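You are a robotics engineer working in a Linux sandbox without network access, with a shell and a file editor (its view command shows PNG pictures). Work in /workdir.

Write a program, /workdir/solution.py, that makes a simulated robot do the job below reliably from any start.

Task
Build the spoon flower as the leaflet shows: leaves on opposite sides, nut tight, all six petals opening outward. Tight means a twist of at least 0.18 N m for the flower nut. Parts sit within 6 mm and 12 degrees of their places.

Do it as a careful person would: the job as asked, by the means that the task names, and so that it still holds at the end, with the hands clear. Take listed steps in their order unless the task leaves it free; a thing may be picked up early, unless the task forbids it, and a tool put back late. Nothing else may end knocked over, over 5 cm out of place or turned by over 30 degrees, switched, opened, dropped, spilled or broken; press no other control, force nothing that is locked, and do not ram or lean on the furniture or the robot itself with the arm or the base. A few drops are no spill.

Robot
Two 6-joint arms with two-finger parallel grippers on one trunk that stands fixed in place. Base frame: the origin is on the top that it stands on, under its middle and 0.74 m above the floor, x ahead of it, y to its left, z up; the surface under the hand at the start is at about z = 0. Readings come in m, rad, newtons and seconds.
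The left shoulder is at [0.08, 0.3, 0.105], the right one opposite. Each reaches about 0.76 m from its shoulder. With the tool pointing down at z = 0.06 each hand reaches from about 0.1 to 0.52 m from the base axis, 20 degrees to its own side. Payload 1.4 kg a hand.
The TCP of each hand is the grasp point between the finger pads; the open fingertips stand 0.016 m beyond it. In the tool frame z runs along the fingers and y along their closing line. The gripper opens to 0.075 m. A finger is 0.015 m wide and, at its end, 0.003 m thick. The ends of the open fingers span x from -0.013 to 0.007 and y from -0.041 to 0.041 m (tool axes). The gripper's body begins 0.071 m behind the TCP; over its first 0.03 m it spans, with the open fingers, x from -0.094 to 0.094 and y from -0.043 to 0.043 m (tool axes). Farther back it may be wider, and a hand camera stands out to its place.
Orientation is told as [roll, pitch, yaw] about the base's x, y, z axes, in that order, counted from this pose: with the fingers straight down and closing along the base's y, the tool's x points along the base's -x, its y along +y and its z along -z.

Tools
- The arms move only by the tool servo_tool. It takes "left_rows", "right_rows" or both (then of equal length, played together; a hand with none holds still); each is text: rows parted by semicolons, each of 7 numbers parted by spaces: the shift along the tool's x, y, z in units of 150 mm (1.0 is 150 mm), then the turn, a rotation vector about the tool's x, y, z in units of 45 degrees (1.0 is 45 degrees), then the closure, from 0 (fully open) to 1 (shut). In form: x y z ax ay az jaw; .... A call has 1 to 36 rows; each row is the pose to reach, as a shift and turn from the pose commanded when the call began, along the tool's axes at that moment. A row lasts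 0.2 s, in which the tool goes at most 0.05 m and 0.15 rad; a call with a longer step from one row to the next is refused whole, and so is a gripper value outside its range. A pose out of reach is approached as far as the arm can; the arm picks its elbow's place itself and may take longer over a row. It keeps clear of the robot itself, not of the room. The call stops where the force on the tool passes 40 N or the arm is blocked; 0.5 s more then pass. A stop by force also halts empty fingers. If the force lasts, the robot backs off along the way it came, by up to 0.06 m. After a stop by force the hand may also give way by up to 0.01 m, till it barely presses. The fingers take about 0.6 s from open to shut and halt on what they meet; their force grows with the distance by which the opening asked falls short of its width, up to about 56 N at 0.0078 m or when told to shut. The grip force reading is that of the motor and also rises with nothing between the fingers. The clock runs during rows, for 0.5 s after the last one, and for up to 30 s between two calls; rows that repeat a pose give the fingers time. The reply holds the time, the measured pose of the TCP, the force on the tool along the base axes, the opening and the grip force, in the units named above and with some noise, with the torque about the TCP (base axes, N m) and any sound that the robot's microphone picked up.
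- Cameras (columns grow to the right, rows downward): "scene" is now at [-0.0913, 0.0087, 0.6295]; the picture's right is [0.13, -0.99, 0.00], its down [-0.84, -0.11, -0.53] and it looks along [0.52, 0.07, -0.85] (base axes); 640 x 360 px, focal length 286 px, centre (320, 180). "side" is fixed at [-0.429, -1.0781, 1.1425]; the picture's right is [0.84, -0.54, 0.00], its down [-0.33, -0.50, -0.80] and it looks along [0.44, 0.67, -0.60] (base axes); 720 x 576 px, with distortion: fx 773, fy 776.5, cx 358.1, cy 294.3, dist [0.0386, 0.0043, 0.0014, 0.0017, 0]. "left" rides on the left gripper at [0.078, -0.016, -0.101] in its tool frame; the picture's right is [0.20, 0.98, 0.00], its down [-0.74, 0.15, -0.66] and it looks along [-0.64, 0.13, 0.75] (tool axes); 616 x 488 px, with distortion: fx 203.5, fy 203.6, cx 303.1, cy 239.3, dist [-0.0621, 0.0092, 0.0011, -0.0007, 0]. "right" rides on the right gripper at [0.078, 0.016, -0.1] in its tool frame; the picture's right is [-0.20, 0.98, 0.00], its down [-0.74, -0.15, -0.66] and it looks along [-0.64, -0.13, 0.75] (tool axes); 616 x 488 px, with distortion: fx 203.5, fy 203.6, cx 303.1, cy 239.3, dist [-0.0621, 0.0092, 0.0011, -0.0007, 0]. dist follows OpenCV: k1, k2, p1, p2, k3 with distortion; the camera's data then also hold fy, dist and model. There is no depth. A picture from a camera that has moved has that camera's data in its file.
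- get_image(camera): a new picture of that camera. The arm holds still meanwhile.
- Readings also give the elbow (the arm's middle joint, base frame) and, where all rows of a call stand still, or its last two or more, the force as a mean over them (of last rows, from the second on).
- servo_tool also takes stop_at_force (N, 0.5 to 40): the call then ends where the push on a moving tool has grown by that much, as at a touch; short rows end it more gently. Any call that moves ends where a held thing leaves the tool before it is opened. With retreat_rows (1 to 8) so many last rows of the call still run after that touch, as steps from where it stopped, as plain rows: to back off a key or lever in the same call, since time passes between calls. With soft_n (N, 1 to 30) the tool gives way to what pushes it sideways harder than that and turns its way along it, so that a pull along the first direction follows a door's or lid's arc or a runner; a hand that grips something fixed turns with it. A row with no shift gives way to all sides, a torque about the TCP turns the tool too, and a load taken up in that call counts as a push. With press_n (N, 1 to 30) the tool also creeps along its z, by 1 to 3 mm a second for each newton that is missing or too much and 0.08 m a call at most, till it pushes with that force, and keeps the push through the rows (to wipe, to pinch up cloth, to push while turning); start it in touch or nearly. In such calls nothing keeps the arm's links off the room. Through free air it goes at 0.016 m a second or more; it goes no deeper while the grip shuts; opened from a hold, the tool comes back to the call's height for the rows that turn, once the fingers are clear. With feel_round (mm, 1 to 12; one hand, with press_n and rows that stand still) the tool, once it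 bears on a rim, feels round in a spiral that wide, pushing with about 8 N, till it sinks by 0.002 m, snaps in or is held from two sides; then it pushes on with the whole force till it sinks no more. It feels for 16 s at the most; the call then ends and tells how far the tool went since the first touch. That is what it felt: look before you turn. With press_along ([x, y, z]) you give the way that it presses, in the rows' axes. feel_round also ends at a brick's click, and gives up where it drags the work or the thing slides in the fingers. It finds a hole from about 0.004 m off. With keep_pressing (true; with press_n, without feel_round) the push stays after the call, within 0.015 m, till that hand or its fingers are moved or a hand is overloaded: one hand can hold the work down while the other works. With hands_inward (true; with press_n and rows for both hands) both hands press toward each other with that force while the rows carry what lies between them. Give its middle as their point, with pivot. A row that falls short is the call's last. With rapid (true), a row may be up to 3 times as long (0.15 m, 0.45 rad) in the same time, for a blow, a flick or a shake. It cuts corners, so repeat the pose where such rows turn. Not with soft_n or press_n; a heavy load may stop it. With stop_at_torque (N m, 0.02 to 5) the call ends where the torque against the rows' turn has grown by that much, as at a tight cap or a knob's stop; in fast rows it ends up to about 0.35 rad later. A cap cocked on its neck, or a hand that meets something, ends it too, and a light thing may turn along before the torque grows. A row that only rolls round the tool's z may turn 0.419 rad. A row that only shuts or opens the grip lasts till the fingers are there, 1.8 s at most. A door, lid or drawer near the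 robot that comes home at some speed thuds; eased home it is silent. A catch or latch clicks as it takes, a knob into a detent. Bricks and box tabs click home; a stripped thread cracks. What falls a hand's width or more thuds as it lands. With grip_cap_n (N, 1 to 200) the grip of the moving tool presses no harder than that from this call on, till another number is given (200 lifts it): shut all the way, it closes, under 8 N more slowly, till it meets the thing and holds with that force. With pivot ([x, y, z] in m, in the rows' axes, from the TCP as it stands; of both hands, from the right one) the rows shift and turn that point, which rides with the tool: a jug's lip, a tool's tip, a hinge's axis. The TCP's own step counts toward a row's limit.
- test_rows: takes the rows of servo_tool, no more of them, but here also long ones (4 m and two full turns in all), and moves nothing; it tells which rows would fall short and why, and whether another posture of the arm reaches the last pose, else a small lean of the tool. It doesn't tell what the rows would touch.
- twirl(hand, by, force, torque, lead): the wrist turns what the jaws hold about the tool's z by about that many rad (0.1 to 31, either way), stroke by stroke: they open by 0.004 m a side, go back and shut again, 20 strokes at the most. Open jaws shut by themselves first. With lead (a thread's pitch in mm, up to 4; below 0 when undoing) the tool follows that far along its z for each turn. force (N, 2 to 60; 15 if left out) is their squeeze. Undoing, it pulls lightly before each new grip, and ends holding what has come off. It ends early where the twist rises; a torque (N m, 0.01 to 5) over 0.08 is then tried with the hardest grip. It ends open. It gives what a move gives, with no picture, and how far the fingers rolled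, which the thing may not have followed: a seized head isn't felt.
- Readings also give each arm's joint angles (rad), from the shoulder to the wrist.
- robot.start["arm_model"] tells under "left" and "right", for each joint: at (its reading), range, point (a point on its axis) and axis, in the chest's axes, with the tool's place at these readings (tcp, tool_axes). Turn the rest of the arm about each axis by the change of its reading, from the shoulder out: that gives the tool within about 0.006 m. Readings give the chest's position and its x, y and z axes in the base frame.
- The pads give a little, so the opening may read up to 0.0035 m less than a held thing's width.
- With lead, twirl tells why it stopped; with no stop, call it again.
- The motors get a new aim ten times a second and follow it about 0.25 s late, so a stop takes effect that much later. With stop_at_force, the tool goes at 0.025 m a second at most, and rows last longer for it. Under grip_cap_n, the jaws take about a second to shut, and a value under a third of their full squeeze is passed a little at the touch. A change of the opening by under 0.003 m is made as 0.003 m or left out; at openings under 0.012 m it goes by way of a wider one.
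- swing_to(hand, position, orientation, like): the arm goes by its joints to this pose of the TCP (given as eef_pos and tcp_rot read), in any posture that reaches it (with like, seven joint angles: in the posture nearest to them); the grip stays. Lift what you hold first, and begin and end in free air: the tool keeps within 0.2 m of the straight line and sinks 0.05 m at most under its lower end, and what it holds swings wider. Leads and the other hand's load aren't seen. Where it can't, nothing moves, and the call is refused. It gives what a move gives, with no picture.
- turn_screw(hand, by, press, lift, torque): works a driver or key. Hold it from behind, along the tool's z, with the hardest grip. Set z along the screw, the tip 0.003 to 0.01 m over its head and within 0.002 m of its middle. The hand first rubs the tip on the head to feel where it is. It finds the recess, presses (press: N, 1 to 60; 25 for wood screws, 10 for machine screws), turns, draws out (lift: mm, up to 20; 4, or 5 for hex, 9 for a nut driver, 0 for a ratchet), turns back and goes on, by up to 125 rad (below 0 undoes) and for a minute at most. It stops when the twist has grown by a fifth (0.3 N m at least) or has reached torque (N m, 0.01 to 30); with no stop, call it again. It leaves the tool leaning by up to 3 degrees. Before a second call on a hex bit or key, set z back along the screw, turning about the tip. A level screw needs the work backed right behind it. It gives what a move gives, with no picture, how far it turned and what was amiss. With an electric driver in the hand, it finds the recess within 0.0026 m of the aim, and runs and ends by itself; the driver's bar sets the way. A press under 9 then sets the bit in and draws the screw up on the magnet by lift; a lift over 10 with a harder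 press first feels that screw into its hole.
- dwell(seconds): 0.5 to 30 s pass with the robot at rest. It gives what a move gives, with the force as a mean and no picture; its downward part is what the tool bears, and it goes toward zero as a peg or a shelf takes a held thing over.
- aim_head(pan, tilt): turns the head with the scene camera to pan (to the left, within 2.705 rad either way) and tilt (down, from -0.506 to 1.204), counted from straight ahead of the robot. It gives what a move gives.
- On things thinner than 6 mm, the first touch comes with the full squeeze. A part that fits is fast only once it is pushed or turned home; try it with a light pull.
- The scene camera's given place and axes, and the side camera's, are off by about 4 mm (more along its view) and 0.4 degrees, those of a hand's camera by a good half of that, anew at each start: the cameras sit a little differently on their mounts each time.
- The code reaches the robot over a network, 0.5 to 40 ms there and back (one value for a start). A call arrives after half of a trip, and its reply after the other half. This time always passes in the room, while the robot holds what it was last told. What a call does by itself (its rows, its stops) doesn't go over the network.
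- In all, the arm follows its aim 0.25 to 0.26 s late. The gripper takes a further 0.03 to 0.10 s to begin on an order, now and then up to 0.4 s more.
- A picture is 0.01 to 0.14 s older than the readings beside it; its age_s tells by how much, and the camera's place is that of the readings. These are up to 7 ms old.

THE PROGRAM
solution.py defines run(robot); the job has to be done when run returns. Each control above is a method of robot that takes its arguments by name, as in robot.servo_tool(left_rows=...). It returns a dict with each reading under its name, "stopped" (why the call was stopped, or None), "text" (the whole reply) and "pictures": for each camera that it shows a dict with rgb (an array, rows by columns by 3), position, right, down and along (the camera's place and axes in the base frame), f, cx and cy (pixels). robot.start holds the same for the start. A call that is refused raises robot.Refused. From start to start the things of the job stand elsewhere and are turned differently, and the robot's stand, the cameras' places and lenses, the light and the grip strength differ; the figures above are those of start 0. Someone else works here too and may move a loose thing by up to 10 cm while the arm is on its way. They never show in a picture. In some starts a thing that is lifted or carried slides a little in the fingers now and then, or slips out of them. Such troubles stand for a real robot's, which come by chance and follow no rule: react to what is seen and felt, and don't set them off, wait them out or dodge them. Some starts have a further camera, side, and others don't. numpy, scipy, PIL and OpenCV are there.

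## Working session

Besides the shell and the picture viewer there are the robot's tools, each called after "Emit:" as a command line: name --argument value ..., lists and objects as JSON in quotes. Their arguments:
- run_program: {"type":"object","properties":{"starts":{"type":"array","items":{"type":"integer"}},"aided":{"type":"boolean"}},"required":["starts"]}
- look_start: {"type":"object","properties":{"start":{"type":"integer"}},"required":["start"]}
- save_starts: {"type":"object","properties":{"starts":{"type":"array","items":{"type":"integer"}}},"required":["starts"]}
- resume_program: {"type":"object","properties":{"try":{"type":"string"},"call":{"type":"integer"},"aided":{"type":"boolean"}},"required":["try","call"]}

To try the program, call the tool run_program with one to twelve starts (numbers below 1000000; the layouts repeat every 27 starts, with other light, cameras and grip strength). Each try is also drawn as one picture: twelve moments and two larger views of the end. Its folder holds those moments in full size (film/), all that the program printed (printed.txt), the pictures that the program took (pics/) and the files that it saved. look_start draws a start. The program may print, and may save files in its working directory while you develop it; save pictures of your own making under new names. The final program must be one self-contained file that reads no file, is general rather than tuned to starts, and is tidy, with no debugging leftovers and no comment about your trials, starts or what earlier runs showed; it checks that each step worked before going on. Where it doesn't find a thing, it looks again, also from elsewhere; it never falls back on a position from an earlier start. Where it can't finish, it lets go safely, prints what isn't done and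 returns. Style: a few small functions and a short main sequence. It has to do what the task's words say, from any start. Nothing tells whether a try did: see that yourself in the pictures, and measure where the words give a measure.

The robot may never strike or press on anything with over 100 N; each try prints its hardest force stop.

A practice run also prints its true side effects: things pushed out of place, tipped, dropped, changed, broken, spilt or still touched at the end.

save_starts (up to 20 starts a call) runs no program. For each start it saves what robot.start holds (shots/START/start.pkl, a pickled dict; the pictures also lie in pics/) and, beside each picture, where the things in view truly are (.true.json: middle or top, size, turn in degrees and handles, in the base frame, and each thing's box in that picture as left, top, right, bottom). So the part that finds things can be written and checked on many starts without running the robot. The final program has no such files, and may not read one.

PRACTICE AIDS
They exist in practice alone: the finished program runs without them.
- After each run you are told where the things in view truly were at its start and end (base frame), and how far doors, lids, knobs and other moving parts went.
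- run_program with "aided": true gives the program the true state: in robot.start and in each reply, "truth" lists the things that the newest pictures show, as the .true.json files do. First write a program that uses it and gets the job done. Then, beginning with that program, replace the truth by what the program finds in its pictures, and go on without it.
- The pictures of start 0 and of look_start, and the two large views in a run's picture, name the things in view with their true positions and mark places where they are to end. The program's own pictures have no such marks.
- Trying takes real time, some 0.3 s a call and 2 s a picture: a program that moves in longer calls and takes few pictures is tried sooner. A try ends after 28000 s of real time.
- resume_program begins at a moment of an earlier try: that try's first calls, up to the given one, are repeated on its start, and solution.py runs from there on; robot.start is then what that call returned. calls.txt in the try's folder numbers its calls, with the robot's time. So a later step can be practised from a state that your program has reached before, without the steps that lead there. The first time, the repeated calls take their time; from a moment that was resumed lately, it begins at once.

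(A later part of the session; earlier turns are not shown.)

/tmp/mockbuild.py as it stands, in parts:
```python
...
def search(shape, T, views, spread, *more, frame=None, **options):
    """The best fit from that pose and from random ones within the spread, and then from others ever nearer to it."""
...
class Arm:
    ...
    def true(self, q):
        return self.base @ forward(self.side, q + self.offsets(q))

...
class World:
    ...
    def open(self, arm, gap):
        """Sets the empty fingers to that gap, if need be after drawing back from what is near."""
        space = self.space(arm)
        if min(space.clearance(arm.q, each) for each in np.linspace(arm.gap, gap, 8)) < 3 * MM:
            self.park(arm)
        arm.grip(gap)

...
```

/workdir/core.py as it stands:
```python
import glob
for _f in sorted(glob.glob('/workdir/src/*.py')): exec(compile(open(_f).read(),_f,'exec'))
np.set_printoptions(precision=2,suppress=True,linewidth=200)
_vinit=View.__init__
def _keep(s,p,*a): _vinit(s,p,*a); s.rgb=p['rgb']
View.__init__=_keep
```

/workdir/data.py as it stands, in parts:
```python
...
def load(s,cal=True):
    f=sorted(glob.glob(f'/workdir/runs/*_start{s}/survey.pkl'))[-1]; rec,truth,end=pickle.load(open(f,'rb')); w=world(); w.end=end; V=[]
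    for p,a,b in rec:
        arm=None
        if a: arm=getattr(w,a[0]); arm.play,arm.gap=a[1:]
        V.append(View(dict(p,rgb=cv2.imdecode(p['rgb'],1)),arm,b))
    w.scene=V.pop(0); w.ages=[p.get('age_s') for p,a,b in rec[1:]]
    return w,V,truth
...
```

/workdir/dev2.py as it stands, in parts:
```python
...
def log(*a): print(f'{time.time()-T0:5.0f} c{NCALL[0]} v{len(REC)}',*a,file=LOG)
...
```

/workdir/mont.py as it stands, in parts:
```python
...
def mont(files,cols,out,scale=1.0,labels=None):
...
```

```bash
cd /workdir; cat viz.py mont.py | head -40; cat src/f_room.py
```

```text
from core import *
from mont import mont
def crop(v,tgt,half=0.04,size=380,marks=(),gamma=0.8):
    """upright virtual view centred on tgt; marks: list of (points3d,colour)"""
    tgt=np.array(tgt,float); z=unit(tgt-v.eye); dist=norm(tgt-v.eye); x=unit(np.cross(z,[0,0,1.])); y=np.cross(z,x)
    u=(np.arange(size)-size/2+.5)/(size/2)*half; U,W=np.meshgrid(u,u)
    px=v.project(tgt+U[...,None]*x+W[...,None]*y).astype(np.float32)
    im=cv2.remap(np.ascontiguousarray(getattr(v,"rgb",None)[:,:,::-1]),px[...,0],px[...,1],cv2.INTER_CUBIC); im=(255*(im/255.)**gamma).astype(np.uint8)
    for P,c in marks:
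        d=np.atleast_2d(P)-v.eye; s=dist/(d@z); a=((d@x)*s/half*size/2+size/2-.5); b=((d@y)*s/half*size/2+size/2-.5)
        for i,j in zip(a,b):
            if abs(i)<1e4 and abs(j)<1e4: cv2.circle(im,(int(i*16),int(j*16)),14,c,-1,cv2.LINE_AA,4)
    return im
def over(v,shape,T,half=0.04,size=380,tgt=None,screens=()):
    tgt=apply(T,shape.points.mean(0))[0] if tgt is None else tgt
    return crop(v,tgt,half,size,[(apply(T,outline(shape,T,v,screens)[0]),(0,0,255))])
import sys,cv2,numpy as np
def mont(files,cols,out,scale=1.0,labels=None):
    ims=[]
    for i,f in enumerate(files):
        im=cv2.imread(f) if isinstance(f,str) else f
        if scale!=1: im=cv2.resize(im,None,fx=scale,fy=scale,interpolation=cv2.INTER_CUBIC if scale>1 else cv2.INTER_AREA)
        im=im.copy()
        if labels: cv2.putText(im,str(labels[i]),(5,18),0,0.55,(0,255,255),1,cv2.LINE_AA)
        ims.append(im)
    h=max(i.shape[0] for i in ims); w=max(i.shape[1] for i in ims)
    rows=(len(ims)+cols-1)//cols
    M=np.zeros((rows*h,cols*w,3),np.uint8)
    for k,i in enumerate(ims): M[k//cols*h:k//cols*h+i.shape[0],k%cols*w:k%cols*w+i.shape[1]]=i
    cv2.imwrite(out,M)
if __name__=='__main__':
    import os
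    mont(sys.argv[4:],int(sys.argv[2]),sys.argv[1],float(sys.argv[3]),[os.path.basename(f) for f in sys.argv[4:]])
# ---------------------------------------------------------------- keeping clear of things

def chain(p, q, radius, n):
    """Balls (x, y, z, radius) along a line, from millimetres."""
    return np.c_[np.linspace(p, q, n), np.full(n, radius)] * MM


def finger_balls():
    balls = []
    for z in (14.5, 10, 4, -3, -12, -24, -40, -58):
        radius, back = 1.5 + (16 - z) * 0.116, -8.5 - (16 - z) * 0.89
        balls.append(chain((6.5 - radius, radius, z), (back + radius, radius, z), radius, 5))
    return np.vstack(balls)


FINGER_BALLS = finger_balls()
HAND_BALLS = np.vstack([chain((-16, y, -90), (-86, y, -90), 25, 4) for y in (-25, 0, 25)]
                       + [chain((-44, 0, -125), (-44, 0, -170), 35, 2), chain((0, 0, -130), (70, 0, -130), 14, 4)])
LENS_BALL = np.array([[92, 20, -120, 24]]) * MM
COARSE = np.r_[0:2 * len(FINGER_BALLS):7, -len(HAND_BALLS) - 1:0]     # enough of the hand's balls to keep other links off
LINK_BALLS = {1: chain((0, 0, 60), (0, 0, 264), 42, 5), 2: np.r_[chain((0, -18, 0), (0, 18, 0), 45, 2),
              chain((-60, 0, 50), (-60, 0, 245), 38, 5)],
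              3: np.r_[chain((0, 0, 37), (0, 0, 74), 45, 2), chain((-40, 0, 74), (-70, 0, 74), 31, 2)]}
TRUNK = np.vstack([chain((0, 0, 0), (0, 0, 30), 57, 2), chain((0, 0, 80), (-120, 0, 450), 26, 12),
                   chain((75, -300, 105), (75, 300, 105), 48, 2)])
POSTS = np.vstack([chain((60, y, 20), (60, y, 105), 45, 3) for y in (-300, 300)])
# The robot's own guard against collisions takes some pieces to be larger than they are.
KNUCKLES = chain((-84, 28, -49), (11, 28, -49), 2, 4)
UPPER_ARM = chain((0, 0, 0), (0, 0, 264), 43, 9)
BERTH = np.outer(np.repeat([15, 38, 8], [5, 7, 4]), [0, 0, 0, MM])      # added to the links, between the arms
FEET = np.array([[(13, y - 113, -58), (107, y + 113, 58)] for y in (-300, 300)]) * MM


def carry(T, balls):
    centres = apply(T, balls[:, :3])
    return np.concatenate([centres, np.broadcast_to(balls[:, 3:], centres.shape[:-1] + (1,))], -1)


def hand_balls(side, gap):
    finger = FINGER_BALLS + [0, gap / 2, 0, 0]
    return np.vstack([finger, finger * [1, -1, 1, 1], HAND_BALLS, LENS_BALL * [1, 1 if side == "right" else -1, 1, 1]])


def body(arm, q, gap):
    """Balls that cover the hand, and others that cover the arm."""
    hand = arm.true(q)
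    F = frames(arm.side, backward(arm.side, hand))
    links = np.concatenate([carry(F[j], balls) for j, balls in LINK_BALLS.items()], -2)
    return carry(hand, hand_balls(arm.side, gap)), links


def apart(balls, others):
    """The least distance between two sets of balls."""
    a, b = np.float32(balls[..., :, None, :]), np.float32(others[..., None, :, :])
    return (np.sqrt(sum((a[..., k] - b[..., k]) ** 2 for k in range(3))) - a[..., 3] - b[..., 3]).min((-1, -2))


def off_boxes(balls, boxes):
    """The least distance of the balls from the boxes, each given by two corners."""
    beyond = np.maximum(boxes[:, 0] - balls[..., None, :3], balls[..., None, :3] - boxes[:, 1]).clip(0)
    return (np.sqrt(np.einsum("...k,...k", beyond, beyond).min(-1)) - balls[..., 3]).min(-1)


def guard_room(side, q, gap):
    """How far the hand is from where the guard would stop it at the trunk, the feet or its own upper arm."""
    F, knuckles, hand = frames(side, q), KNUCKLES + [0, gap / 2, 0, 0], hand_balls(side, gap)[COARSE]
    hand[-1, 3] -= 10 * MM
    hand = carry(F[-1], np.r_[hand, knuckles, knuckles * [1, -1, 1, 1]])
    return np.min([apart(hand, TRUNK), apart(hand, carry(F[1], UPPER_ARM)), off_boxes(hand, FEET)], 0)


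class Space:
    """The free space of one arm beside the other arm's hand and links, the points of things, barred boxes and the bench."""

    def __init__(self, arm, hand, links, points, boxes, bench_end):
        self.arm, self.boxes, self.end = arm, np.array(boxes), bench_end
        self.tree = cKDTree(points, balanced_tree=False, compact_nodes=False)
        self.other, self.guarded = np.r_[hand[COARSE], links], np.r_[hand[COARSE], links + BERTH]

    def free(self, balls):
        """How far the balls are from the things and from the bench."""
        distance = self.tree.query(balls[..., :3], distance_upper_bound=balls[..., 3].max(initial=0) + 0.04)[0]
        return (np.minimum(distance, np.maximum(balls[..., 2], balls[..., 1] - self.end)) - balls[..., 3]).min(-1)

    def clearance(self, q, gap, load=None):
        """The room left at these joint angles. All but the fingers want 8 mm more, and at a pinch do with less."""
        hand, links = body(self.arm, q, gap)
        fingers, bulk = np.split(hand, [2 * len(FINGER_BALLS)], -2)
        whole, wide = (np.concatenate([hand[..., COARSE, :], rest], -2) for rest in (links, links + BERTH))
        room = [self.free(bulk), self.free(links), guard_room(self.arm.side, q, gap) + 2 * MM, apart(links[..., 5:, :], TRUNK),
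                apart(wide, self.guarded) - 2 * MM, off_boxes(whole, self.boxes)]
        room = np.min(room, 0) - 8 * MM
        room = np.minimum(np.maximum(room, np.minimum(0.4 * room, room + 4 * MM)), self.free(fingers))
        if load is not None:
            load = carry(self.arm.true(q), load)
            few = load[..., ::5, :]
            room = np.min([room, self.free(load), off_boxes(few, np.r_[FEET, self.boxes]), apart(few, np.r_[TRUNK, self.other])], 0)
        return np.where(slack(q) > 0, room, -1)

    def advance(self, a, b, gap, load, ends, margin):
        """How far the straight way between joint angles stays clear by the margin, or near its ends by what they have."""
        q = np.linspace(a, b, 2 + int(abs(b - a).max() / 0.04))
        tips = forward(self.arm.side, q)[:, :3, 3]
        need = np.min([np.minimum(room - MM + 12 * margin * norm(tips - tip, axis=1), margin) for tip, room in ends], 0)
        for at in range(0, len(q), 12):
            tight = np.flatnonzero(self.clearance(q[at:at + 12], gap, load) < need[at:at + 12])
            if len(tight):
                return q[max(0, at + tight[0] - 2)]
        return b

    def route(self, start, goal, gap, load=None):
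        """Joint angles that lead to the goal: two trees of free ways grow, mostly upward, till they meet."""
        side, pair = self.arm.side, np.array([start, goal])
        ends = list(zip(forward(side, pair)[:, :3, 3], self.clearance(pair, gap, load)))
        for margin in (15 * MM, 8 * MM, 2 * MM) if ends[1][1] > -8 * MM else ():
            advance = functools.partial(self.advance, gap=gap, load=load, ends=ends, margin=margin)
            trees, new = [[[start]], [[goal]]], [start]
            for attempt in range(200):
                grown, facing = trees[attempt % 2], trees[1 - attempt % 2]
                if attempt:
                    way = grown[RNG.integers(len(grown)) * RNG.integers(2)]
                    raised = shift(*RNG.normal(0, 0.02 + attempt * 5e-4, 2), RNG.uniform(0.02, 0.2)) @ forward(side, way[-1])
                    aim = np.clip(backward(side, raised) + RNG.normal(0, attempt * 3e-3, 6), LOW + 0.1, HIGH - 0.1)
                    new = way + [advance(way[-1], aim)]
                    if norm(new[-1] - way[-1]) < 0.05:
                        continue
                    grown.append(new)
                rest = min(facing, key=lambda way: norm(way[-1] - new[-1]))
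                end = advance(rest[-1], new[-1])
                if end is new[-1]:
                    way = (new + rest[::-1])[::1 - 2 * (attempt % 2)]
                    for i in range(len(way)):
                        far = next((k for k in range(len(way) - 1, i + 1, -1) if advance(way[i], way[k]) is way[k]), i + 1)
                        del way[i + 1:far]
                    return way[1:]
                if norm(end - rest[-1]) > 0.05:
                    facing.append(rest + [end])
        raise Blocked(f"no free way for the {side} arm")
```

```bash
cd /workdir; grep -vE "closer|press|measure|enter|lowered|mounted|found|near|tour|firm" runs/057_start88/log.txt | cut -c1-330 | sed -n '28,200p' | cut -c1-330 | tail -60
```

```text
 1419 c608 v131   take left sleeve [270.04  10.71   8.66] tilt 29 rel 117 merit 0.5
 1432 c623 v132    closed [77 76] gap 15.4 moved [ 0.19 -0.06 -0.89  0.91  0.13  0.07] miss [-0.08  0.    0.07]
 1433 c624 v132   put left [161.5   58.21   8.  ]
 1441 c631 v132   take left sleeve [179.02  51.48   8.  ] tilt 0 rel 90 merit 8.8
 1449 c642 v133    closed [79 79] gap 15.0 moved [ 0.08 -0.25 -0.04 -0.26  0.03  0.01] miss [0.25 0.   0.13]
 1508 c692 v141 MOUNT 5 holder
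 1508 c692 v141   take left holder [206.45 136.62   9.23] tilt 25 rel 25 merit 12.0
 1520 c706 v142    closed [64 64] gap 48.1 moved [ 0.31 -0.07 -0.19 -0.   -0.08 -0.1 ] miss [-0.03 -0.   -0.16]
 1572 c744 v152 MOUNT 6 disc
 1572 c744 v152   take left disc [219.46 372.03   8.89] tilt 16 rel 22 merit 7.9
 1581 c756 v153    closed [74 75] gap 30.5 moved [ 1.15  1.41  0.16  1.73 -0.52  4.68] miss [-0.09 -0.    1.6 ]
 1630 c799 v165 MOUNT 7 nut
 1630 c799 v165   take left nut [157.71 771.66  12.64] tilt 30 rel 30 merit 12.0
 1641 c811 v166    closed [80 80] gap 24.8 moved [-1.75 -0.45  0.03  0.02  0.1  -2.32] miss [ 0.   0.  -0.3]
 1690 c844 v176 TIGHTEN
 1953 c1007 v180   tight 263
 1953 c1007 v180 MOUNT 8 petal
 1954 c1007 v180   take left petal [255.18 588.55   6.73] tilt 8 rel 60 merit 9.3
 1962 c1019 v181    closed [73 72] gap 34.1 moved [-0.3   0.32 -0.29  0.16  0.17  0.07] miss [ 0.57 -0.    1.14]
 1981 c1033 v185   inspect [57 57 49 55 54 47 56 57 57] hold [-1.2 -0.  -0.5  0.8  0.4  0.1] true-seen [-0.63  0.46 -0.56] yaw -63.0/-64 tilt 126/127.1 18
 2046 c1098 v205 MOUNT 9 petal
 2047 c1098 v205   take left petal [141.99 559.77   3.14] tilt 2 rel 60 merit 11.9
 2056 c1112 v206    closed [56 61] gap 34.2 moved [ 0.54 -0.08  1.43  0.14  0.29 -0.05] miss [-0.65  0.   -0.08]
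 2077 c1129 v209   put left [154.63 111.37   0.38]
 2173 c1205 v232    fixtures 22
 2307 c1263 v249 SURVEY stand [358.58 494.62   0.2 ] yaw -90 pe71/1/0 pe68/0/0 pe68/1/0 pe65/1/0 pe57/0/0 215
 2326 c1276 v253 MOUNT 9 petal
 2327 c1276 v253   take left petal [175.71  76.55   4.3 ] tilt 2 rel 60 merit 11.9
 2340 c1292 v254    closed [59 59] gap 34.2 moved [-0.14  0.94  0.05  0.28  0.03 -0.13] miss [-0.4   0.    0.03]
 2356 c1305 v258   inspect [65 55 65 65 66 66 65 65 64] hold [ 0.   0.6  0.4 -0.8  0.  -0.7] true-seen [ 0.15  0.32 -0.02] yaw -41.0/-41 tilt 77/76.5 15
 2414 c1337 v264 MOUNT 10 petal
 2415 c1337 v264   better place left 1
 2415 c1337 v264   take left petal [149.89 703.2    2.85] tilt 38 rel 96 merit 7.8
 2442 c1355 v265    closed [70 70] gap 5.0 moved [-0.02  0.29  0.06  0.37  0.01 -0.08] miss [-0.02  0.    0.24]
 2444 c1356 v265   put left [181.6    9.56   0.38]
 2465 c1365 v265   take right petal [221.92  24.52   3.16] tilt 26 rel 84 merit 11.2
 2511 c1425 v285 STOP servo_tool None {'left_contact_force': [-2.4, 1.9, 2.8], 'left_wrist_torque': [-0.02, -0.06, -0.04], 'left_finger_force': 0.1, 'left hand out of reach, approached as far as the arm can': 'row 1 (row 1: joint 4 at its end (1 is at the shoulder); short by 0.005 m and 0.052 rad)', 'right_contact_force': [1.5, 
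 2544 c1440 v288    fixtures 17
 2680 c1504 v305 SURVEY stand [358.58 494.62   0.2 ] yaw -90 pe75/1/0 pe69/1/0 pe66/1/0 pe57/1/0 205
 2707 c1519 v309 MOUNT 10 petal
 2708 c1519 v309   take right petal [220.24  23.84   3.41] tilt 26 rel 84 merit 11.2
 2722 c1534 v310    closed [66 66] gap 5.0 moved [ 0.39  0.45  1.24  0.29  0.09 -0.1 ] miss [0.34 0.   0.5 ]
 2724 c1535 v310   hand over
 2724 c1535 v310    meeting 14 [260.11  39.54  97.54] rel 24 0.036000000000000004 0
 2724 c1535 v310    meeting 15 [212.18 -96.86 162.92] rel 43 0.007 0
 2755 c1555 v311    closed [66 69] gap 6.0 moved [ 0.93  0.32 -2.06 -1.08  0.96 -0.7 ] miss [0.04 0.   0.13]
 2782 c1569 v315   inspect [63 63 60 64 63 63 63 59 63] hold [-2.6 -0.2  2.6  3.7  0.8 -2.2] true-seen [ 0.34  0.   -0.36] yaw 107.0/108 tilt 48/47.3 25
 3658 c1971 v430 FAILED in mount the petal is not in its place ['mount'] [] []
 3658 c1971 v430 END [0, 1, 2, 3, 4, 5, 6, 7, 8, 9] True cpu 512 MB 439
```

```bash
cd /workdir; grep -E " c11(1[2-9]|2[0-9]) | c13(6[0-9]|7[0-9]) " runs/057_start88/log.txt | cut -c1-700; python3 - <<'E'
from data import *
np.set_printoptions(precision=3,suppress=True,linewidth=200)
for c in 1128,1370:
    a,r,cmd=pickle.load(open(f'runs/057_start88/stop{c}.pkl','rb')); print(r['text'][:900]); k=[k for k in a if 'rows' in k][0]; print(k,len(a[k].split(';')))
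E
```

```text
 2056 c1112 v206    closed [56 61] gap 34.2 moved [ 0.54 -0.08  1.43  0.14  0.29 -0.05] miss [-0.65  0.   -0.08]
 2077 c1128 v209 STOP servo_tool stopped in row 5 (right hand): the force on the tool passed its limit at 40 N (the readings are from after the stop); the commanded pose is now the measured one {'left_contact_force': [-0.2, -0.4, -0.6], 'left_wrist_torque': [0.0, -0.02, 0.01], 'left_finger_force': 60.1, 'right_contact_force': [-2.5, 1.4, -1.1], 'right_wrist_torque': [-0.01, -0.04, -0.03], 'right_finger_force': 0.4} [array([-79.72,   4.  , 118.18,  17.44, -47.04, -97.17]), array([ -1.01,   3.  , 111.76,  61.18, -45.29,  81.87])]
 2077 c1129 v209 FAILED in inspect the right arm stopped in row 5 (right hand): the force on the tool passed its limit at 40 N (the readings are from after the stop); the commanded pose is now the measured one ['inspect', 'follow', 'travel', '_shook', 'send'] [] []
 2077 c1129 v209   put left [154.63 111.37   0.38]
 2465 c1365 v265   take right petal [221.92  24.52   3.16] tilt 26 rel 84 merit 11.2
 2473 c1370 v265 STOP servo_tool stopped in row 6 (right hand): the force on the tool passed its limit at 51 N (the readings are from after the stop); the commanded pose is now the measured one {'left_contact_force': [0.3, -0.9, -1.3], 'left_wrist_torque': [0.02, -0.04, -0.01], 'left_finger_force': 0.0, 'right_contact_force': [-1.1, -0.8, 1.1], 'right_wrist_torque': [0.04, 0.01, 0.0], 'right_finger_force': 0.0} [array([ 23.15, -19.57,  73.37,  80.33,  -2.31,  -0.8 ]), array([  6.27,  17.68, 108.85,  64.97, -44.4 , -22.64])]
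 2473 c1371 v265 FAILED in take the right arm stopped in row 6 (right hand): the force on the tool passed its limit at 51 N (the readings are from after the stop); the commanded pose is now the measured one ['take', 'move', 'follow', 'travel', '_shook', 'send'] [] []
time_s: 2868.7
left_eef_pos: [0.2257, -0.1, 0.1243]
left_tcp_rot: [-0.937, -0.494, 0.873]
left_contact_force: [-0.2, -0.4, -0.6]
left_wrist_torque: [0.0, -0.02, 0.01]
left_finger_gap: 0.0342
left_finger_force: 60.1
left_joint angles: [1.391, 0.068, 0.0, 2.066, 0.305, 2.391, 1.695]
left_elbow: [0.067, 0.263, 0.368]
right_eef_pos: [0.3429, -0.1415, 0.1319]
right_tcp_rot: [0.18, 0.836, -1.353]
right_contact_force: [-2.5, 1.4, -1.1]
right_wrist_torque: [-0.01, -0.04, -0.03]
right_finger_gap: 0.0302
right_finger_force: 0.4
right_joint angles: [0.016, 0.098, 0.0, 2.056, 0.944, 0.721, 1.468]
right_elbow: [0.1059, -0.2991, 0.3682]
right joints allow a turn about the tool's z of: [0.524, -3.665]
chest position: [0.0, 0.0001, 0.1049]
chest axes: [[1.0, 0.0, 0.0], [0.0, 1.0, 0.0], [0.0, 0.0, 1.0]]
head pan, tilt: [0.401, 1.051]
stops so far: 1, the hardest at 40 N
stopped in row 5 (right hand): the
right_rows 9
time_s: 3546.8
left_eef_pos: [0.2741, 0.3983, 0.3481]
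left_tcp_rot: [0.032, -0.801, 0.419]
left_contact_force: [0.3, -0.9, -1.3]
left_wrist_torque: [0.02, -0.04, -0.01]
left_finger_gap: 0.0179
left_finger_force: 0.0
left_joint angles: [-0.401, -0.342, 0.0, 1.281, 1.401, 1.613, 0.01]
left_elbow: [-0.0031, 0.273, 0.354]
right_eef_pos: [0.3082, -0.1814, 0.0859]
right_tcp_rot: [0.723, -0.077, 0.388]
right_contact_force: [-1.1, -0.8, 1.1]
right_wrist_torque: [0.04, 0.01, 0.0]
right_finger_gap: 0.031
right_finger_force: 0.0
right_joint angles: [0.091, 0.286, 0.0, 1.813, 1.225, 0.864, -0.393]
right_elbow: [0.1539, -0.2909, 0.3581]
right joints allow a turn about the tool's z of: [2.618, -1.745]
chest position: [0.0, 0.0001, 0.1049]
chest axes: [[1.0, 0.0, 0.0], [0.0, 1.0, 0.0], [0.0, 0.0, 1.0]]
head pan, tilt: [0.401, 1.051]
stops so far: 2, the hardest at 51 N
stopped in row 6 (right hand): th
right_rows 10
```

```bash
cd /workdir; ls shots/7/pics; python3 - <<'E'
import cv2,glob
from mont import mont
F=[]
for s in 7,25:
    for c in 'scene','side','right':
        f=glob.glob(f'shots/{s}/pics/*{c}.png')
        if f: F.append(f[0])
mont(F,3,'v/a.png',0.85,F)
E
python3 - <<'E'
import json,glob
for s in 7,25,0:
    seen={}
    for f in glob.glob(f'/workdir/shots/{s}/pics/*.true.json'):
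        d=json.load(open(f)); d=d if isinstance(d,list) else d.get('things',d)
        for t in d: seen[t['name'],tuple(t.get('centre',t.get('top',[])))]=t.get('size')
    print(s,[(k,v) for k,v in seen.items() if not any(x in k[0] for x in('petal','leaf','sleeve','nut','disc'))])
E
```

```text
000_left.json
000_left.png
000_left.true.json
000_right.json
000_right.png
000_right.true.json
000_scene.json
000_scene.png
000_scene.true.json
000_side.json
000_side.png
000_side.true.json
7 [(('stem parts board', (0.375, 0.315, 0.011)), [0.17, 0.28, 0.022])]
25 []
0 []
```

View /workdir/v/a.png

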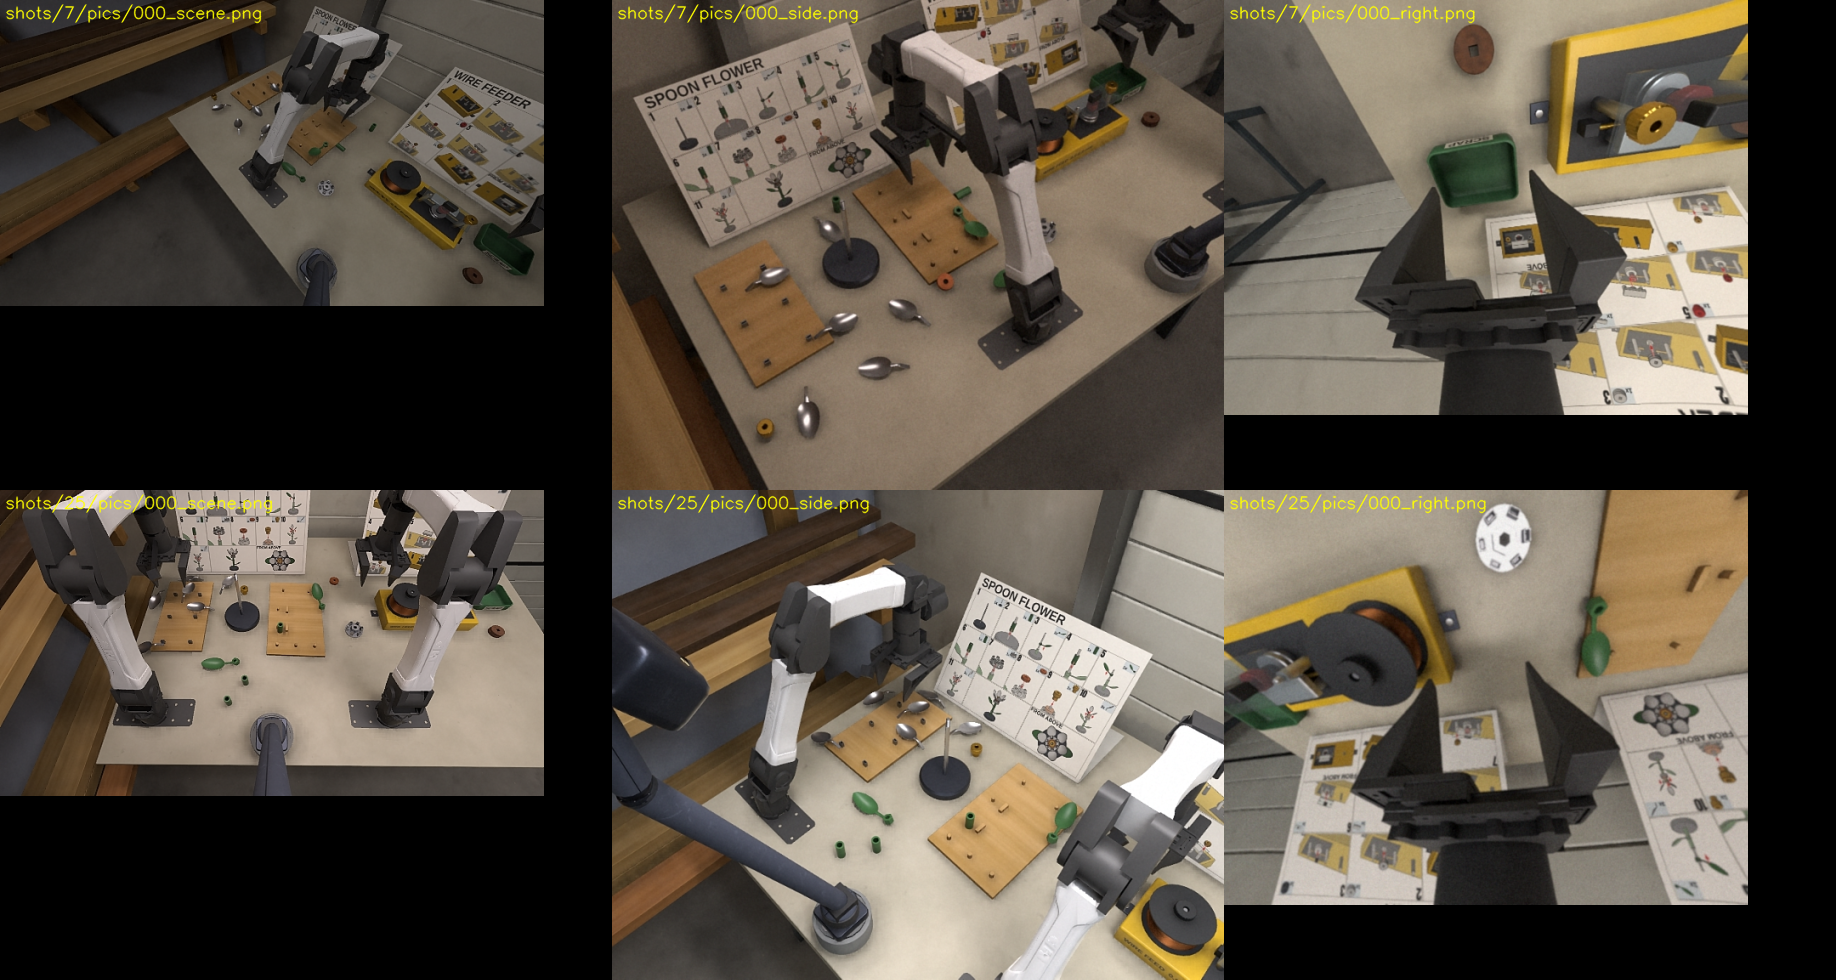

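```bash
cd /workdir; grep -vE "closer|found|near|tour|firm" runs/057_start88/log.txt | awk '$1>2780' | sed 's/true-seen/ts/; s/   */ /g' | cut -c1-200 | awk 'NR<=26 || NR>95' | head -60
```

```text
 2782 c1569 v315 inspect [63 63 60 64 63 63 63 59 63] hold [-2.6 -0.2 2.6 3.7 0.8 -2.2] ts [ 0.34 0. -0.36] yaw 107.0/108 tilt 48/47.3 25
 2791 c1573 v315 enter [ 37.13 -24.56 101.91 60.61 -10.77 -75.66]
 2809 c1585 v318 measure [52 59 58 62 61] off [-0.2 1.91 10.24 0.32 0.08 -0.18] hold [ 1.8 -0.3 -0.7 -0. 0.3 0. ] ts [ 0.8 1.02 -0.82] yaw -157.0/-155 tilt 1/0.3
 2826 c1595 v321 measure [48 59 58 63 65] off [-0.12 -0.7 3.7 -0.2 -0.07 0.19] hold [-0.4 -0.2 -0.3 0. -0.3 0. ] ts [ 0.68 1.09 -1.34] yaw -157.0/-155 tilt 2/0.2
 2832 c1598 v321 press 1.5 [-1.5 -1.4 -2.8]
 2847 c1605 v324 measure [48 51 54 54 52 48 40 37] off [ 3.28 1.45 -5.02 0.67 -0.74 -0.54] hold [-0.2 0.5 0. 0. 0.9 -0. ] ts [ 1.8 1.53 -0.85] yaw -158.0/-155 tilt 3/1.0
 2858 c1608 v324 press 1.5 [-2.3 -1.5 -3.3]
 2874 c1615 v327 measure [41 43 39 48 47 42 40 37] off [ 3.23 1.1 -7.17 0.53 -0.93 -0.5 ] hold [-0.2 -0.6 0.1 0. 0.5 -0. ] ts [ 1.74 1.23 -0.77] yaw -157.0/-155 tilt 3/1.1
 2895 c1627 v330 measure [43 49 53 50 52 47 39 38] off [ 0. -0.4 4.01 0.07 0.04 0.05] hold [-0.9 0.1 0. 0. 0.1 -0. ] ts [ 1.83 1.23 -0.61] yaw -157.0/-155 tilt 5/0.1
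 2901 c1630 v330 press 1.5 [-0.7 -0. 0.8]
 2919 c1636 v333 measure [35 41 44 46 45 42 44 38] off [ 0.31 -0.16 -0.42 0.09 0.01 0. ] hold [ 0. -0.4 -0.1 0. 0.2 -0. ] ts [ 2. 1.54 -1.18] yaw -157.0/-155 tilt 5/0.1
 2937 c1647 v336 measure [43 47 48 41 47 42 37 40] off [ 2.01 -0.12 3.16 -0.02 -0.07 -0.05] hold [-0.7 0.6 -0. 0. 0.1 -0. ] ts [ 2.46 1.33 -0.8 ] yaw -157.0/-155 tilt 5/0.1
 2942 c1650 v336 press 1.5 [-2.2 -1.4 -1.2]
 2961 c1657 v339 measure [32 33 41 41 42 40 41 31] off [ 4.36 1.87 -3.31 0.69 -0.77 -0.67] hold [ 0.4 -0.3 0.2 0. 0.7 0. ] ts [ 2.6 1.3 -1.57] yaw -157.0/-156 tilt 5/1.0
 2968 c1660 v339 press 1.5 [-1.6 -2.5 -0.1]
 2984 c1667 v342 measure [38 44 46 49 44 37 34 29] off [ 4.36 2.16 -4.41 0.13 -0.53 -0.56] hold [ 0.1 0.1 0.3 0. -0. -0. ] ts [ 2.46 2. -0.39] yaw -157.0/-155 tilt 5/0.5
 3003 c1678 v345 measure [42 41 47 45 43 40 39 34] off [ 0.13 1.71 3.85 0.41 -0.12 -0.41] hold [ 0.2 0.2 0.1 0. 0.5 -0. ] ts [ 2.12 1.8 -0.5 ] yaw -157.0/-155 tilt 6/0.4
 3009 c1681 v345 press 1.5 [ 0.1 -0. -0. ]
 3027 c1687 v348 measure [41 42 40 41 39 38 42 36] off [ 0.48 0.23 -1.44 -0.8 -0.17 0.39] hold [-0.1 0.1 -0.3 0. -0.8 -0. ] ts [ 2.57 1.58 -1.23] yaw -156.0/-155 tilt 6/0.8
 3035 c1690 v348 press 1.5 [-1.1 0.5 1.8]
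 3056 c1697 v351 measure [35 36 41 41 44 39 41 34] off [-2.96 5.04 -0.07 4.64 -0.1 -3.2 ] hold [-1.8 -4.1 1.7 0. 6.1 0. ] ts [-0.57 1.01 -2.41] yaw -156.0/-158 tilt 6/4.6
 3076 c1708 v354 measure [44 49 49 45 42 41 41 43] off [-1.33 -0.93 1.89 -0.12 -0.04 0.19] hold [ 0.6 0.4 1.6 -0. -0.3 -0. ] ts [-2.28 -0.68 -0.52] yaw -153.0/-155 tilt 10/0.1
 3096 c1718 v357 measure [38 47 44 48 48 43 36 47] off [ 1.16 -0.46 3.12 -0.23 -0.24 0.28] hold [ 0.4 1.2 -0.6 -0. -0.2 -0. ] ts [-0.38 0.84 0.18] yaw -153.0/-155 tilt 10/0.3
 3115 c1730 v360 measure [44 53 53 55 52 45 43 33] off [ 0.93 -6.05 5.31 -5.41 0.28 3.97] hold [ 2.6 2.4 -2.3 0. -6.6 0. ] ts [ 1.91 2.06 -0.59] yaw -153.0/-151 tilt 10/5.4
 3143 c1741 v363 measure [42 45 48 47 49 52 39 37] off [-0.31 6.41 4.42 6.18 -0.23 -4.49] hold [-3.2 0.5 0.9 0. 7.6 -0. ] ts [ 1.7 3.96 -0.8 ] yaw -157.0/-159 tilt 5/6.2
 3148 c1744 v363 press 1.5 [-1.7 -0.5 -0.6]
```

```bash
cd /workdir; OMP_NUM_THREADS=1 python3 show.py 057_start88 318 329 0.04 6 && echo ok
```

```text
ok
```

View /workdir/v/a.png

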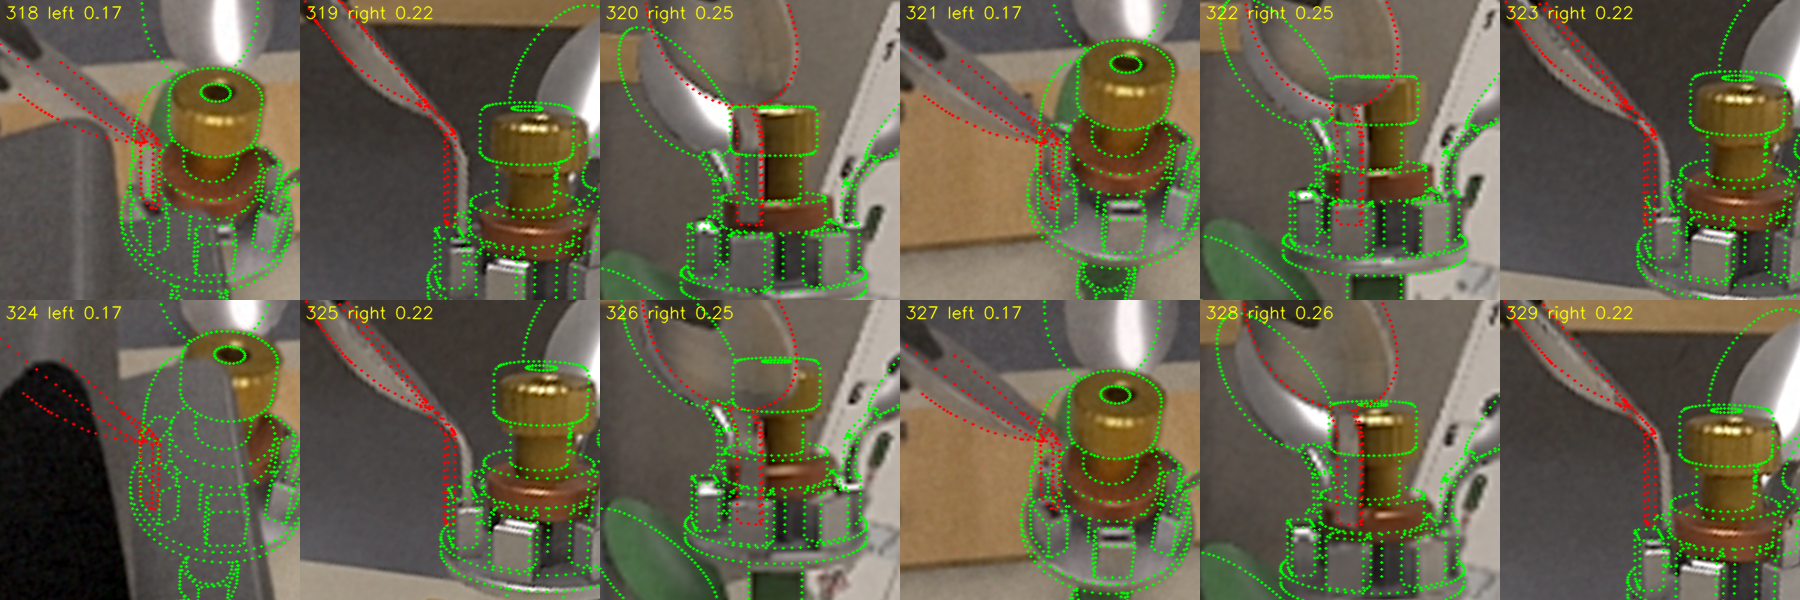

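```bash
cd /workdir; cat > stats.py <<'E'
"""per-mount statistics of runs: stats.py GLOB [kind]"""
import glob,re,sys
for f in sorted(glob.glob(f'/workdir/runs/{sys.argv[1]}/log.txt')):
    out=[]; cur=None
    for l in open(f):
        m=re.search(r'MOUNT (\d+) (\w+)',l)
        if m: cur=dict(s=int(m[1]),k=m[2],p=0,m=0,e=0,g='?',t=0,r='-',h=''); out.append(cur); cur['t0']=int(l.split()[0])
        elif cur is None: continue
        elif 'closed' in l: cur['g']=re.search(r'gap (\d+)',l)[1]
        elif 'hand over' in l: cur['h']+='H'
        elif ' put ' in l and 'FAILED' not in l: cur['h']+='R'
        elif ' press ' in l: cur['p']+=1
        elif ' measure ' in l and 'FAILED' not in l: cur['m']+=1
        elif ' enter ' in l and 'FAILED' not in l: cur['e']+=1
        elif 'mounted' in l and 'FAILED' not in l: cur['r']=l.split()[-1]; cur=None
        elif 'SURVEY' in l: cur=None
    print(f.split('/')[-2][4:],' '.join(f"{c['s']}:{c['h']}g{c['g']}e{c['e']}m{c['m']}p{c['p']}={c['r']}" for c in out if len(sys.argv)<3 or (c['k']=='petal')==(sys.argv[2]=='petal')))
E
python3 stats.py '05[0-7]*' petal | grep ':'; echo; python3 stats.py '057*' other
```

```text
start13 8:Rg34e0m0p0=- 8:g34e1m3p1=120 9:Hg6e1m3p1=157 10:RHg6e1m6p2=269 11:Rg34e1m7p3=164 12:RHg34e1m4p1=188 13:RHg6e1m3p2=151
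start25 8:g34e1m3p1=118 9:Rg34e2m7p3=258 10:RHg34e1m13p4=- 10:RHRg34e2m71p20=-
start9 8:g34e1m5p1=115 9:g34e1m5p1=98 10:Hg34e1m3p1=142 11:g34e1m8p5=196 12:RHg6e1m0p0=-
start101 8:RHg6e1m3p1=126 9:g34e1m6p3=109 10:RHg34e1m4p2=164 11:Rg34e1m32p14=342 12:RHg6e1m8p4=240 13:RHg34e1m4p1=188
start106 8:g34e1m4p2=92 9:RHg6e1m3p1=148 10:g5e0m0p0=-
start82 8:g34e1m6p3=113 9:RHg6e1m3p1=130 10:Rg?e0m0p0=-
start83 8:Hg34e1m3p1=107 9:g34e1m4p2=106 10:g?e0m0p0=- 10:RHg6e1m4p2=143 11:RHg6e1m3p2=135 12:g?e0m0p0=- 12:g?e0m0p0=- 12:g?e0m0p0=-
start86 8:g34e1m5p1=111 9:Hg6e1m4p3=149 10:HRg5e0m0p0=- 10:Hg6e1m4p2=190 11:Rg34e1m3p1=129 12:RHg6e1m6p2=231 13:g?e0m0p0=-
start88 8:g34e1m6p3=93 9:Rg34e0m0p0=- 9:g34e1m4p2=88 10:Rg5e0m0p0=- 10:Hg6e1m37p16=-
start92 8:RHg6e1m33p11=-
start95 8:Hg6e1m3p1=109 9:Rg4e0m0p0=- 9:Hg5e1m3p1=153 10:Rg34e1m4p3=141 11:RHg6e1m4p2=262 12:Rg?e0m0p0=-

start101 0:g15e1m4p2=101 1:g17e1m3p1=98 2:g15e1m3p4=123 3:Rg17e1m3p1=132 4:g15e1m3p2=83 5:g48e1m3p1=61 6:g30e1m3p1=55 7:g?e0m0p0=- 7:g25e1m3p1=51
start106 0:g15e1m4p8=132 1:Rg17e1m11p33=312 2:g15e1m3p7=145 3:Rg17e1m6p2=134 4:g15e1m4p2=79 5:g48e1m4p2=55 6:g28e0m0p0=- 7:g25e1m4p2=54
start81 0:g15e1m3p8=135 1:Rg17e1m3p1=143 2:Rg15e1m3p6=169 3:g17e1m4p2=97 4:Rg15e1m3p2=104 5:g48e1m4p1=72 6:g28e1m3p1=50 7:g?e0m0p0=-
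start82 0:g15e1m3p2=101 1:g17e1m12p4=184 2:g15e1m3p3=107 3:Rg17e1m3p1=125 4:g15e1m3p2=90 5:g48e1m3p1=66 6:g30e1m3p1=58 7:g24e1m3p1=61
start83 0:g15e1m4p2=119 1:g17e1m14p4=193 2:g15e1m3p2=98 3:g17e2m4p5=173 4:Rg15e1m3p1=112 5:g48e1m3p1=81 6:g28e1m5p3=71 7:g24e1m4p2=63
start86 0:g16e1m4p7=152 1:g?e0m0p0=- 1:Rg17e1m4p1=124 2:g16e1m3p7=104 3:Rg17e1m3p1=113 4:Rg15e1m5p3=108 5:g47e1m3p1=57 6:g30e1m5p2=63 7:g24e1m4p2=61
start88 0:g15e1m3p10=141 1:g17e1m5p1=100 2:g15e1m4p7=132 3:Rg17e1m4p2=154 4:Rg15e0m0p0=- 4:Rg15e1m3p2=90 5:g48e1m4p2=64 6:g30e1m5p1=58 7:g24e1m4p2=60
start92 0:g15e1m3p2=99 1:g17e1m4p2=109 2:g15e1m3p2=106 3:Rg17e0m0p0=- 3:g17e1m6p1=89 4:g15e1m3p3=79 5:g48e1m3p1=64 6:g28e0m0p0=- 6:g28e1m3p1=47 7:g24e1m3p1=54
start95 0:g15e1m3p21=138 1:g17e1m6p5=96 2:g15e1m6p36=224 3:Rg17e1m3p2=89 4:g15e1m3p2=61 5:g47e1m3p1=63 6:g30e1m4p1=51 7:g24e1m3p1=56
```

```bash
cd /workdir; sh() { grep -vE "closer|found|near|tour|firm" runs/057_start$1/log.txt | awk -v a=$2 -v b=$3 '{c=substr($2,2)+0} c>=a && c<=b' | sed -E 's/true-seen/ts/; s/  */ /g; s/^ ?[0-9]+ c[0-9]+ //; s/\[([0-9]+ )+([0-9]+ [0-9]+)\] off/[\2]/; s/measure //; s/press 1.5/P/' | cut -c1-150; }; sh 92 1170 1400 | head -34
```

```text
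v227 take right petal [214.48 50.91 3.16] tilt 26 rel 84 merit 11.2
v228 closed [70 70] gap 5.3 moved [-0.32 -2.09 -0.73 -0.8 -0.02 0.55] miss [-0.01 0. -0.85]
v228 hand over
v228 meeting 15 [264.5 -35.63 190.97] rel 36 0.036000000000000004 1
v228 meeting 16 [188.26 10.37 70.46] rel 43 0.007 0
v229 closed [56 59] gap 6.2 moved [-0.35 1.13 -0.02 -0.23 0.31 0.98] miss [ 1.27 -0. 0.6 ]
v232 inspect [62 57 58 58 62 57 61 62 46] hold [-0.4 0.6 2.4 4.7 -0.4 -2.5] ts [-1.39 0.62 0.06] yaw 3.0/4 tilt 64/62.5 25
v232 enter [ 42.92 -23.57 105.18 70.72 28.27 -70.62]
v235 [59 73] [-0.12 -0.09 9.81 0.09 -0.02 -0.33] hold [-0.5 -0.3 -0.4 0. 0.2 0. ] ts [ 0.22 0.12 -0.43] yaw -156.0/-154 tilt 1/0.1
v238 [34 63] [-0.95 -0.41 5.27 -0.22 0.21 0.2 ] hold [ 0.2 -0.4 -0.1 -0. -0.2 -0. ] ts [2.58 0.89 0.19] yaw -155.0/-153 tilt 1/0.3
v241 [55 74] [ 0.58 1.01 3.11 0.43 -0.09 -0.25] hold [ 0.2 0.3 0.2 -0. 0.4 -0. ] ts [ 0.41 0.22 -0.75] yaw -156.0/-154 tilt 1/0.4
v244 [34 65] [ 0.2 -1.47 4.59 -0.33 -0.03 0.23] hold [ 0.5 -0.7 -0.9 -0. -0.2 0. ] ts [2.91 1.46 0.79] yaw -155.0/-153 tilt 1/0.3
v247 [31 70] [-0.3 -0.4 3.07 -0.01 -0.02 0.14] hold [-0.1 0.6 1.3 0. -0.1 0. ] ts [ 0.1 -0.02 -0.69] yaw -155.0/-154 tilt 1/0.0
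v247 P [1.1 1.1 0.8]
v250 [33 63] [-2.32 -2.11 2.08 -0.59 0.66 0.44] hold [-0.1 -1.3 -2. 0. -0.4 0. ] ts [ 2.24 1.19 -0.45] yaw -155.0/-153 tilt 1/0.9
v253 [32 71] [-0.1 0.94 2.08 0.48 -0.14 -0.23] hold [0.2 0.3 2.7 0. 0.5 0. ] ts [-0.18 0.82 0.26] yaw -155.0/-154 tilt 0/0.5
v256 [33 67] [ 0.53 -1.44 6.31 -0.37 0.33 0.19] hold [-1. 0.4 -1.7 -0. -0.4 -0. ] ts [2.4 0.75 0.2 ] yaw -155.0/-153 tilt 1/0.5
v259 [29 61] [-0.73 1.17 3.65 0.26 0.22 -0.32] hold [-0.1 -0.1 1.4 -0. 0.4 -0. ] ts [ 0.31 -0.05 0.81] yaw -155.0/-154 tilt 1/0.3
v262 [29 65] [-1. -0.11 4.76 -0.25 0.23 0.02] hold [ 0.2 -0.1 0. -0. -0.1 -0. ] ts [-0.56 0.1 0.71] yaw -155.0/-154 tilt 1/0.3
v262 P [-1.7 -0.9 1.2]
v265 [34 63] [ 2.13 0.5 0.18 -0.24 -0.18 0.03] hold [ 0.9 -0.4 -0.3 0. 0. 0. ] ts [0.72 0.92 0.15] yaw -155.0/-154 tilt 1/0.3
v268 [57 76] [ 1.13 -0.58 5.68 -0.25 0.17 0.05] hold [-0.4 -0.3 -0.6 0. -0.3 0. ] ts [ 0.52 0.62 -1.23] yaw -155.0/-154 tilt 1/0.3
v268 P [-1.3 1. -2.8]
v271 [30 56] [ 3.42 -0.53 -4.79 0.12 -0.65 -0.17] hold [ 0.9 0.5 -0.1 -0. 0.6 -0. ] ts [ 1.2 0.14 -1.05] yaw -155.0/-154 tilt 2/0.7
v271 P [-1.3 -0.4 -2.3]
v274 [30 45] [ 3.55 -0.69 -6.11 0.25 -0.95 0.24] hold [-0.5 -0.3 -0.3 0. -0. 0. ] ts [ 1.18 0.02 -0.83] yaw -154.0/-153 tilt 2/1.0
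v277 [33 43] [ 0.2 0.72 2.26 -0.29 -0.12 0.16] hold [-0.5 0.3 0.7 0. -0.1 0. ] ts [ 0.91 0.34 -0.91] yaw -154.0/-154 tilt 2/0.3
v277 P [-1.3 -0.3 -0.1]
v280 [30 63] [ 1.25 0.96 -1.16 -0.47 0.1 0.04] hold [ 0.7 -0.2 -0.2 0. -0.1 0. ] ts [ 0.84 0.16 -0.41] yaw -155.0/-154 tilt 2/0.5
v280 P [-1.6 -0.5 1.9]
```

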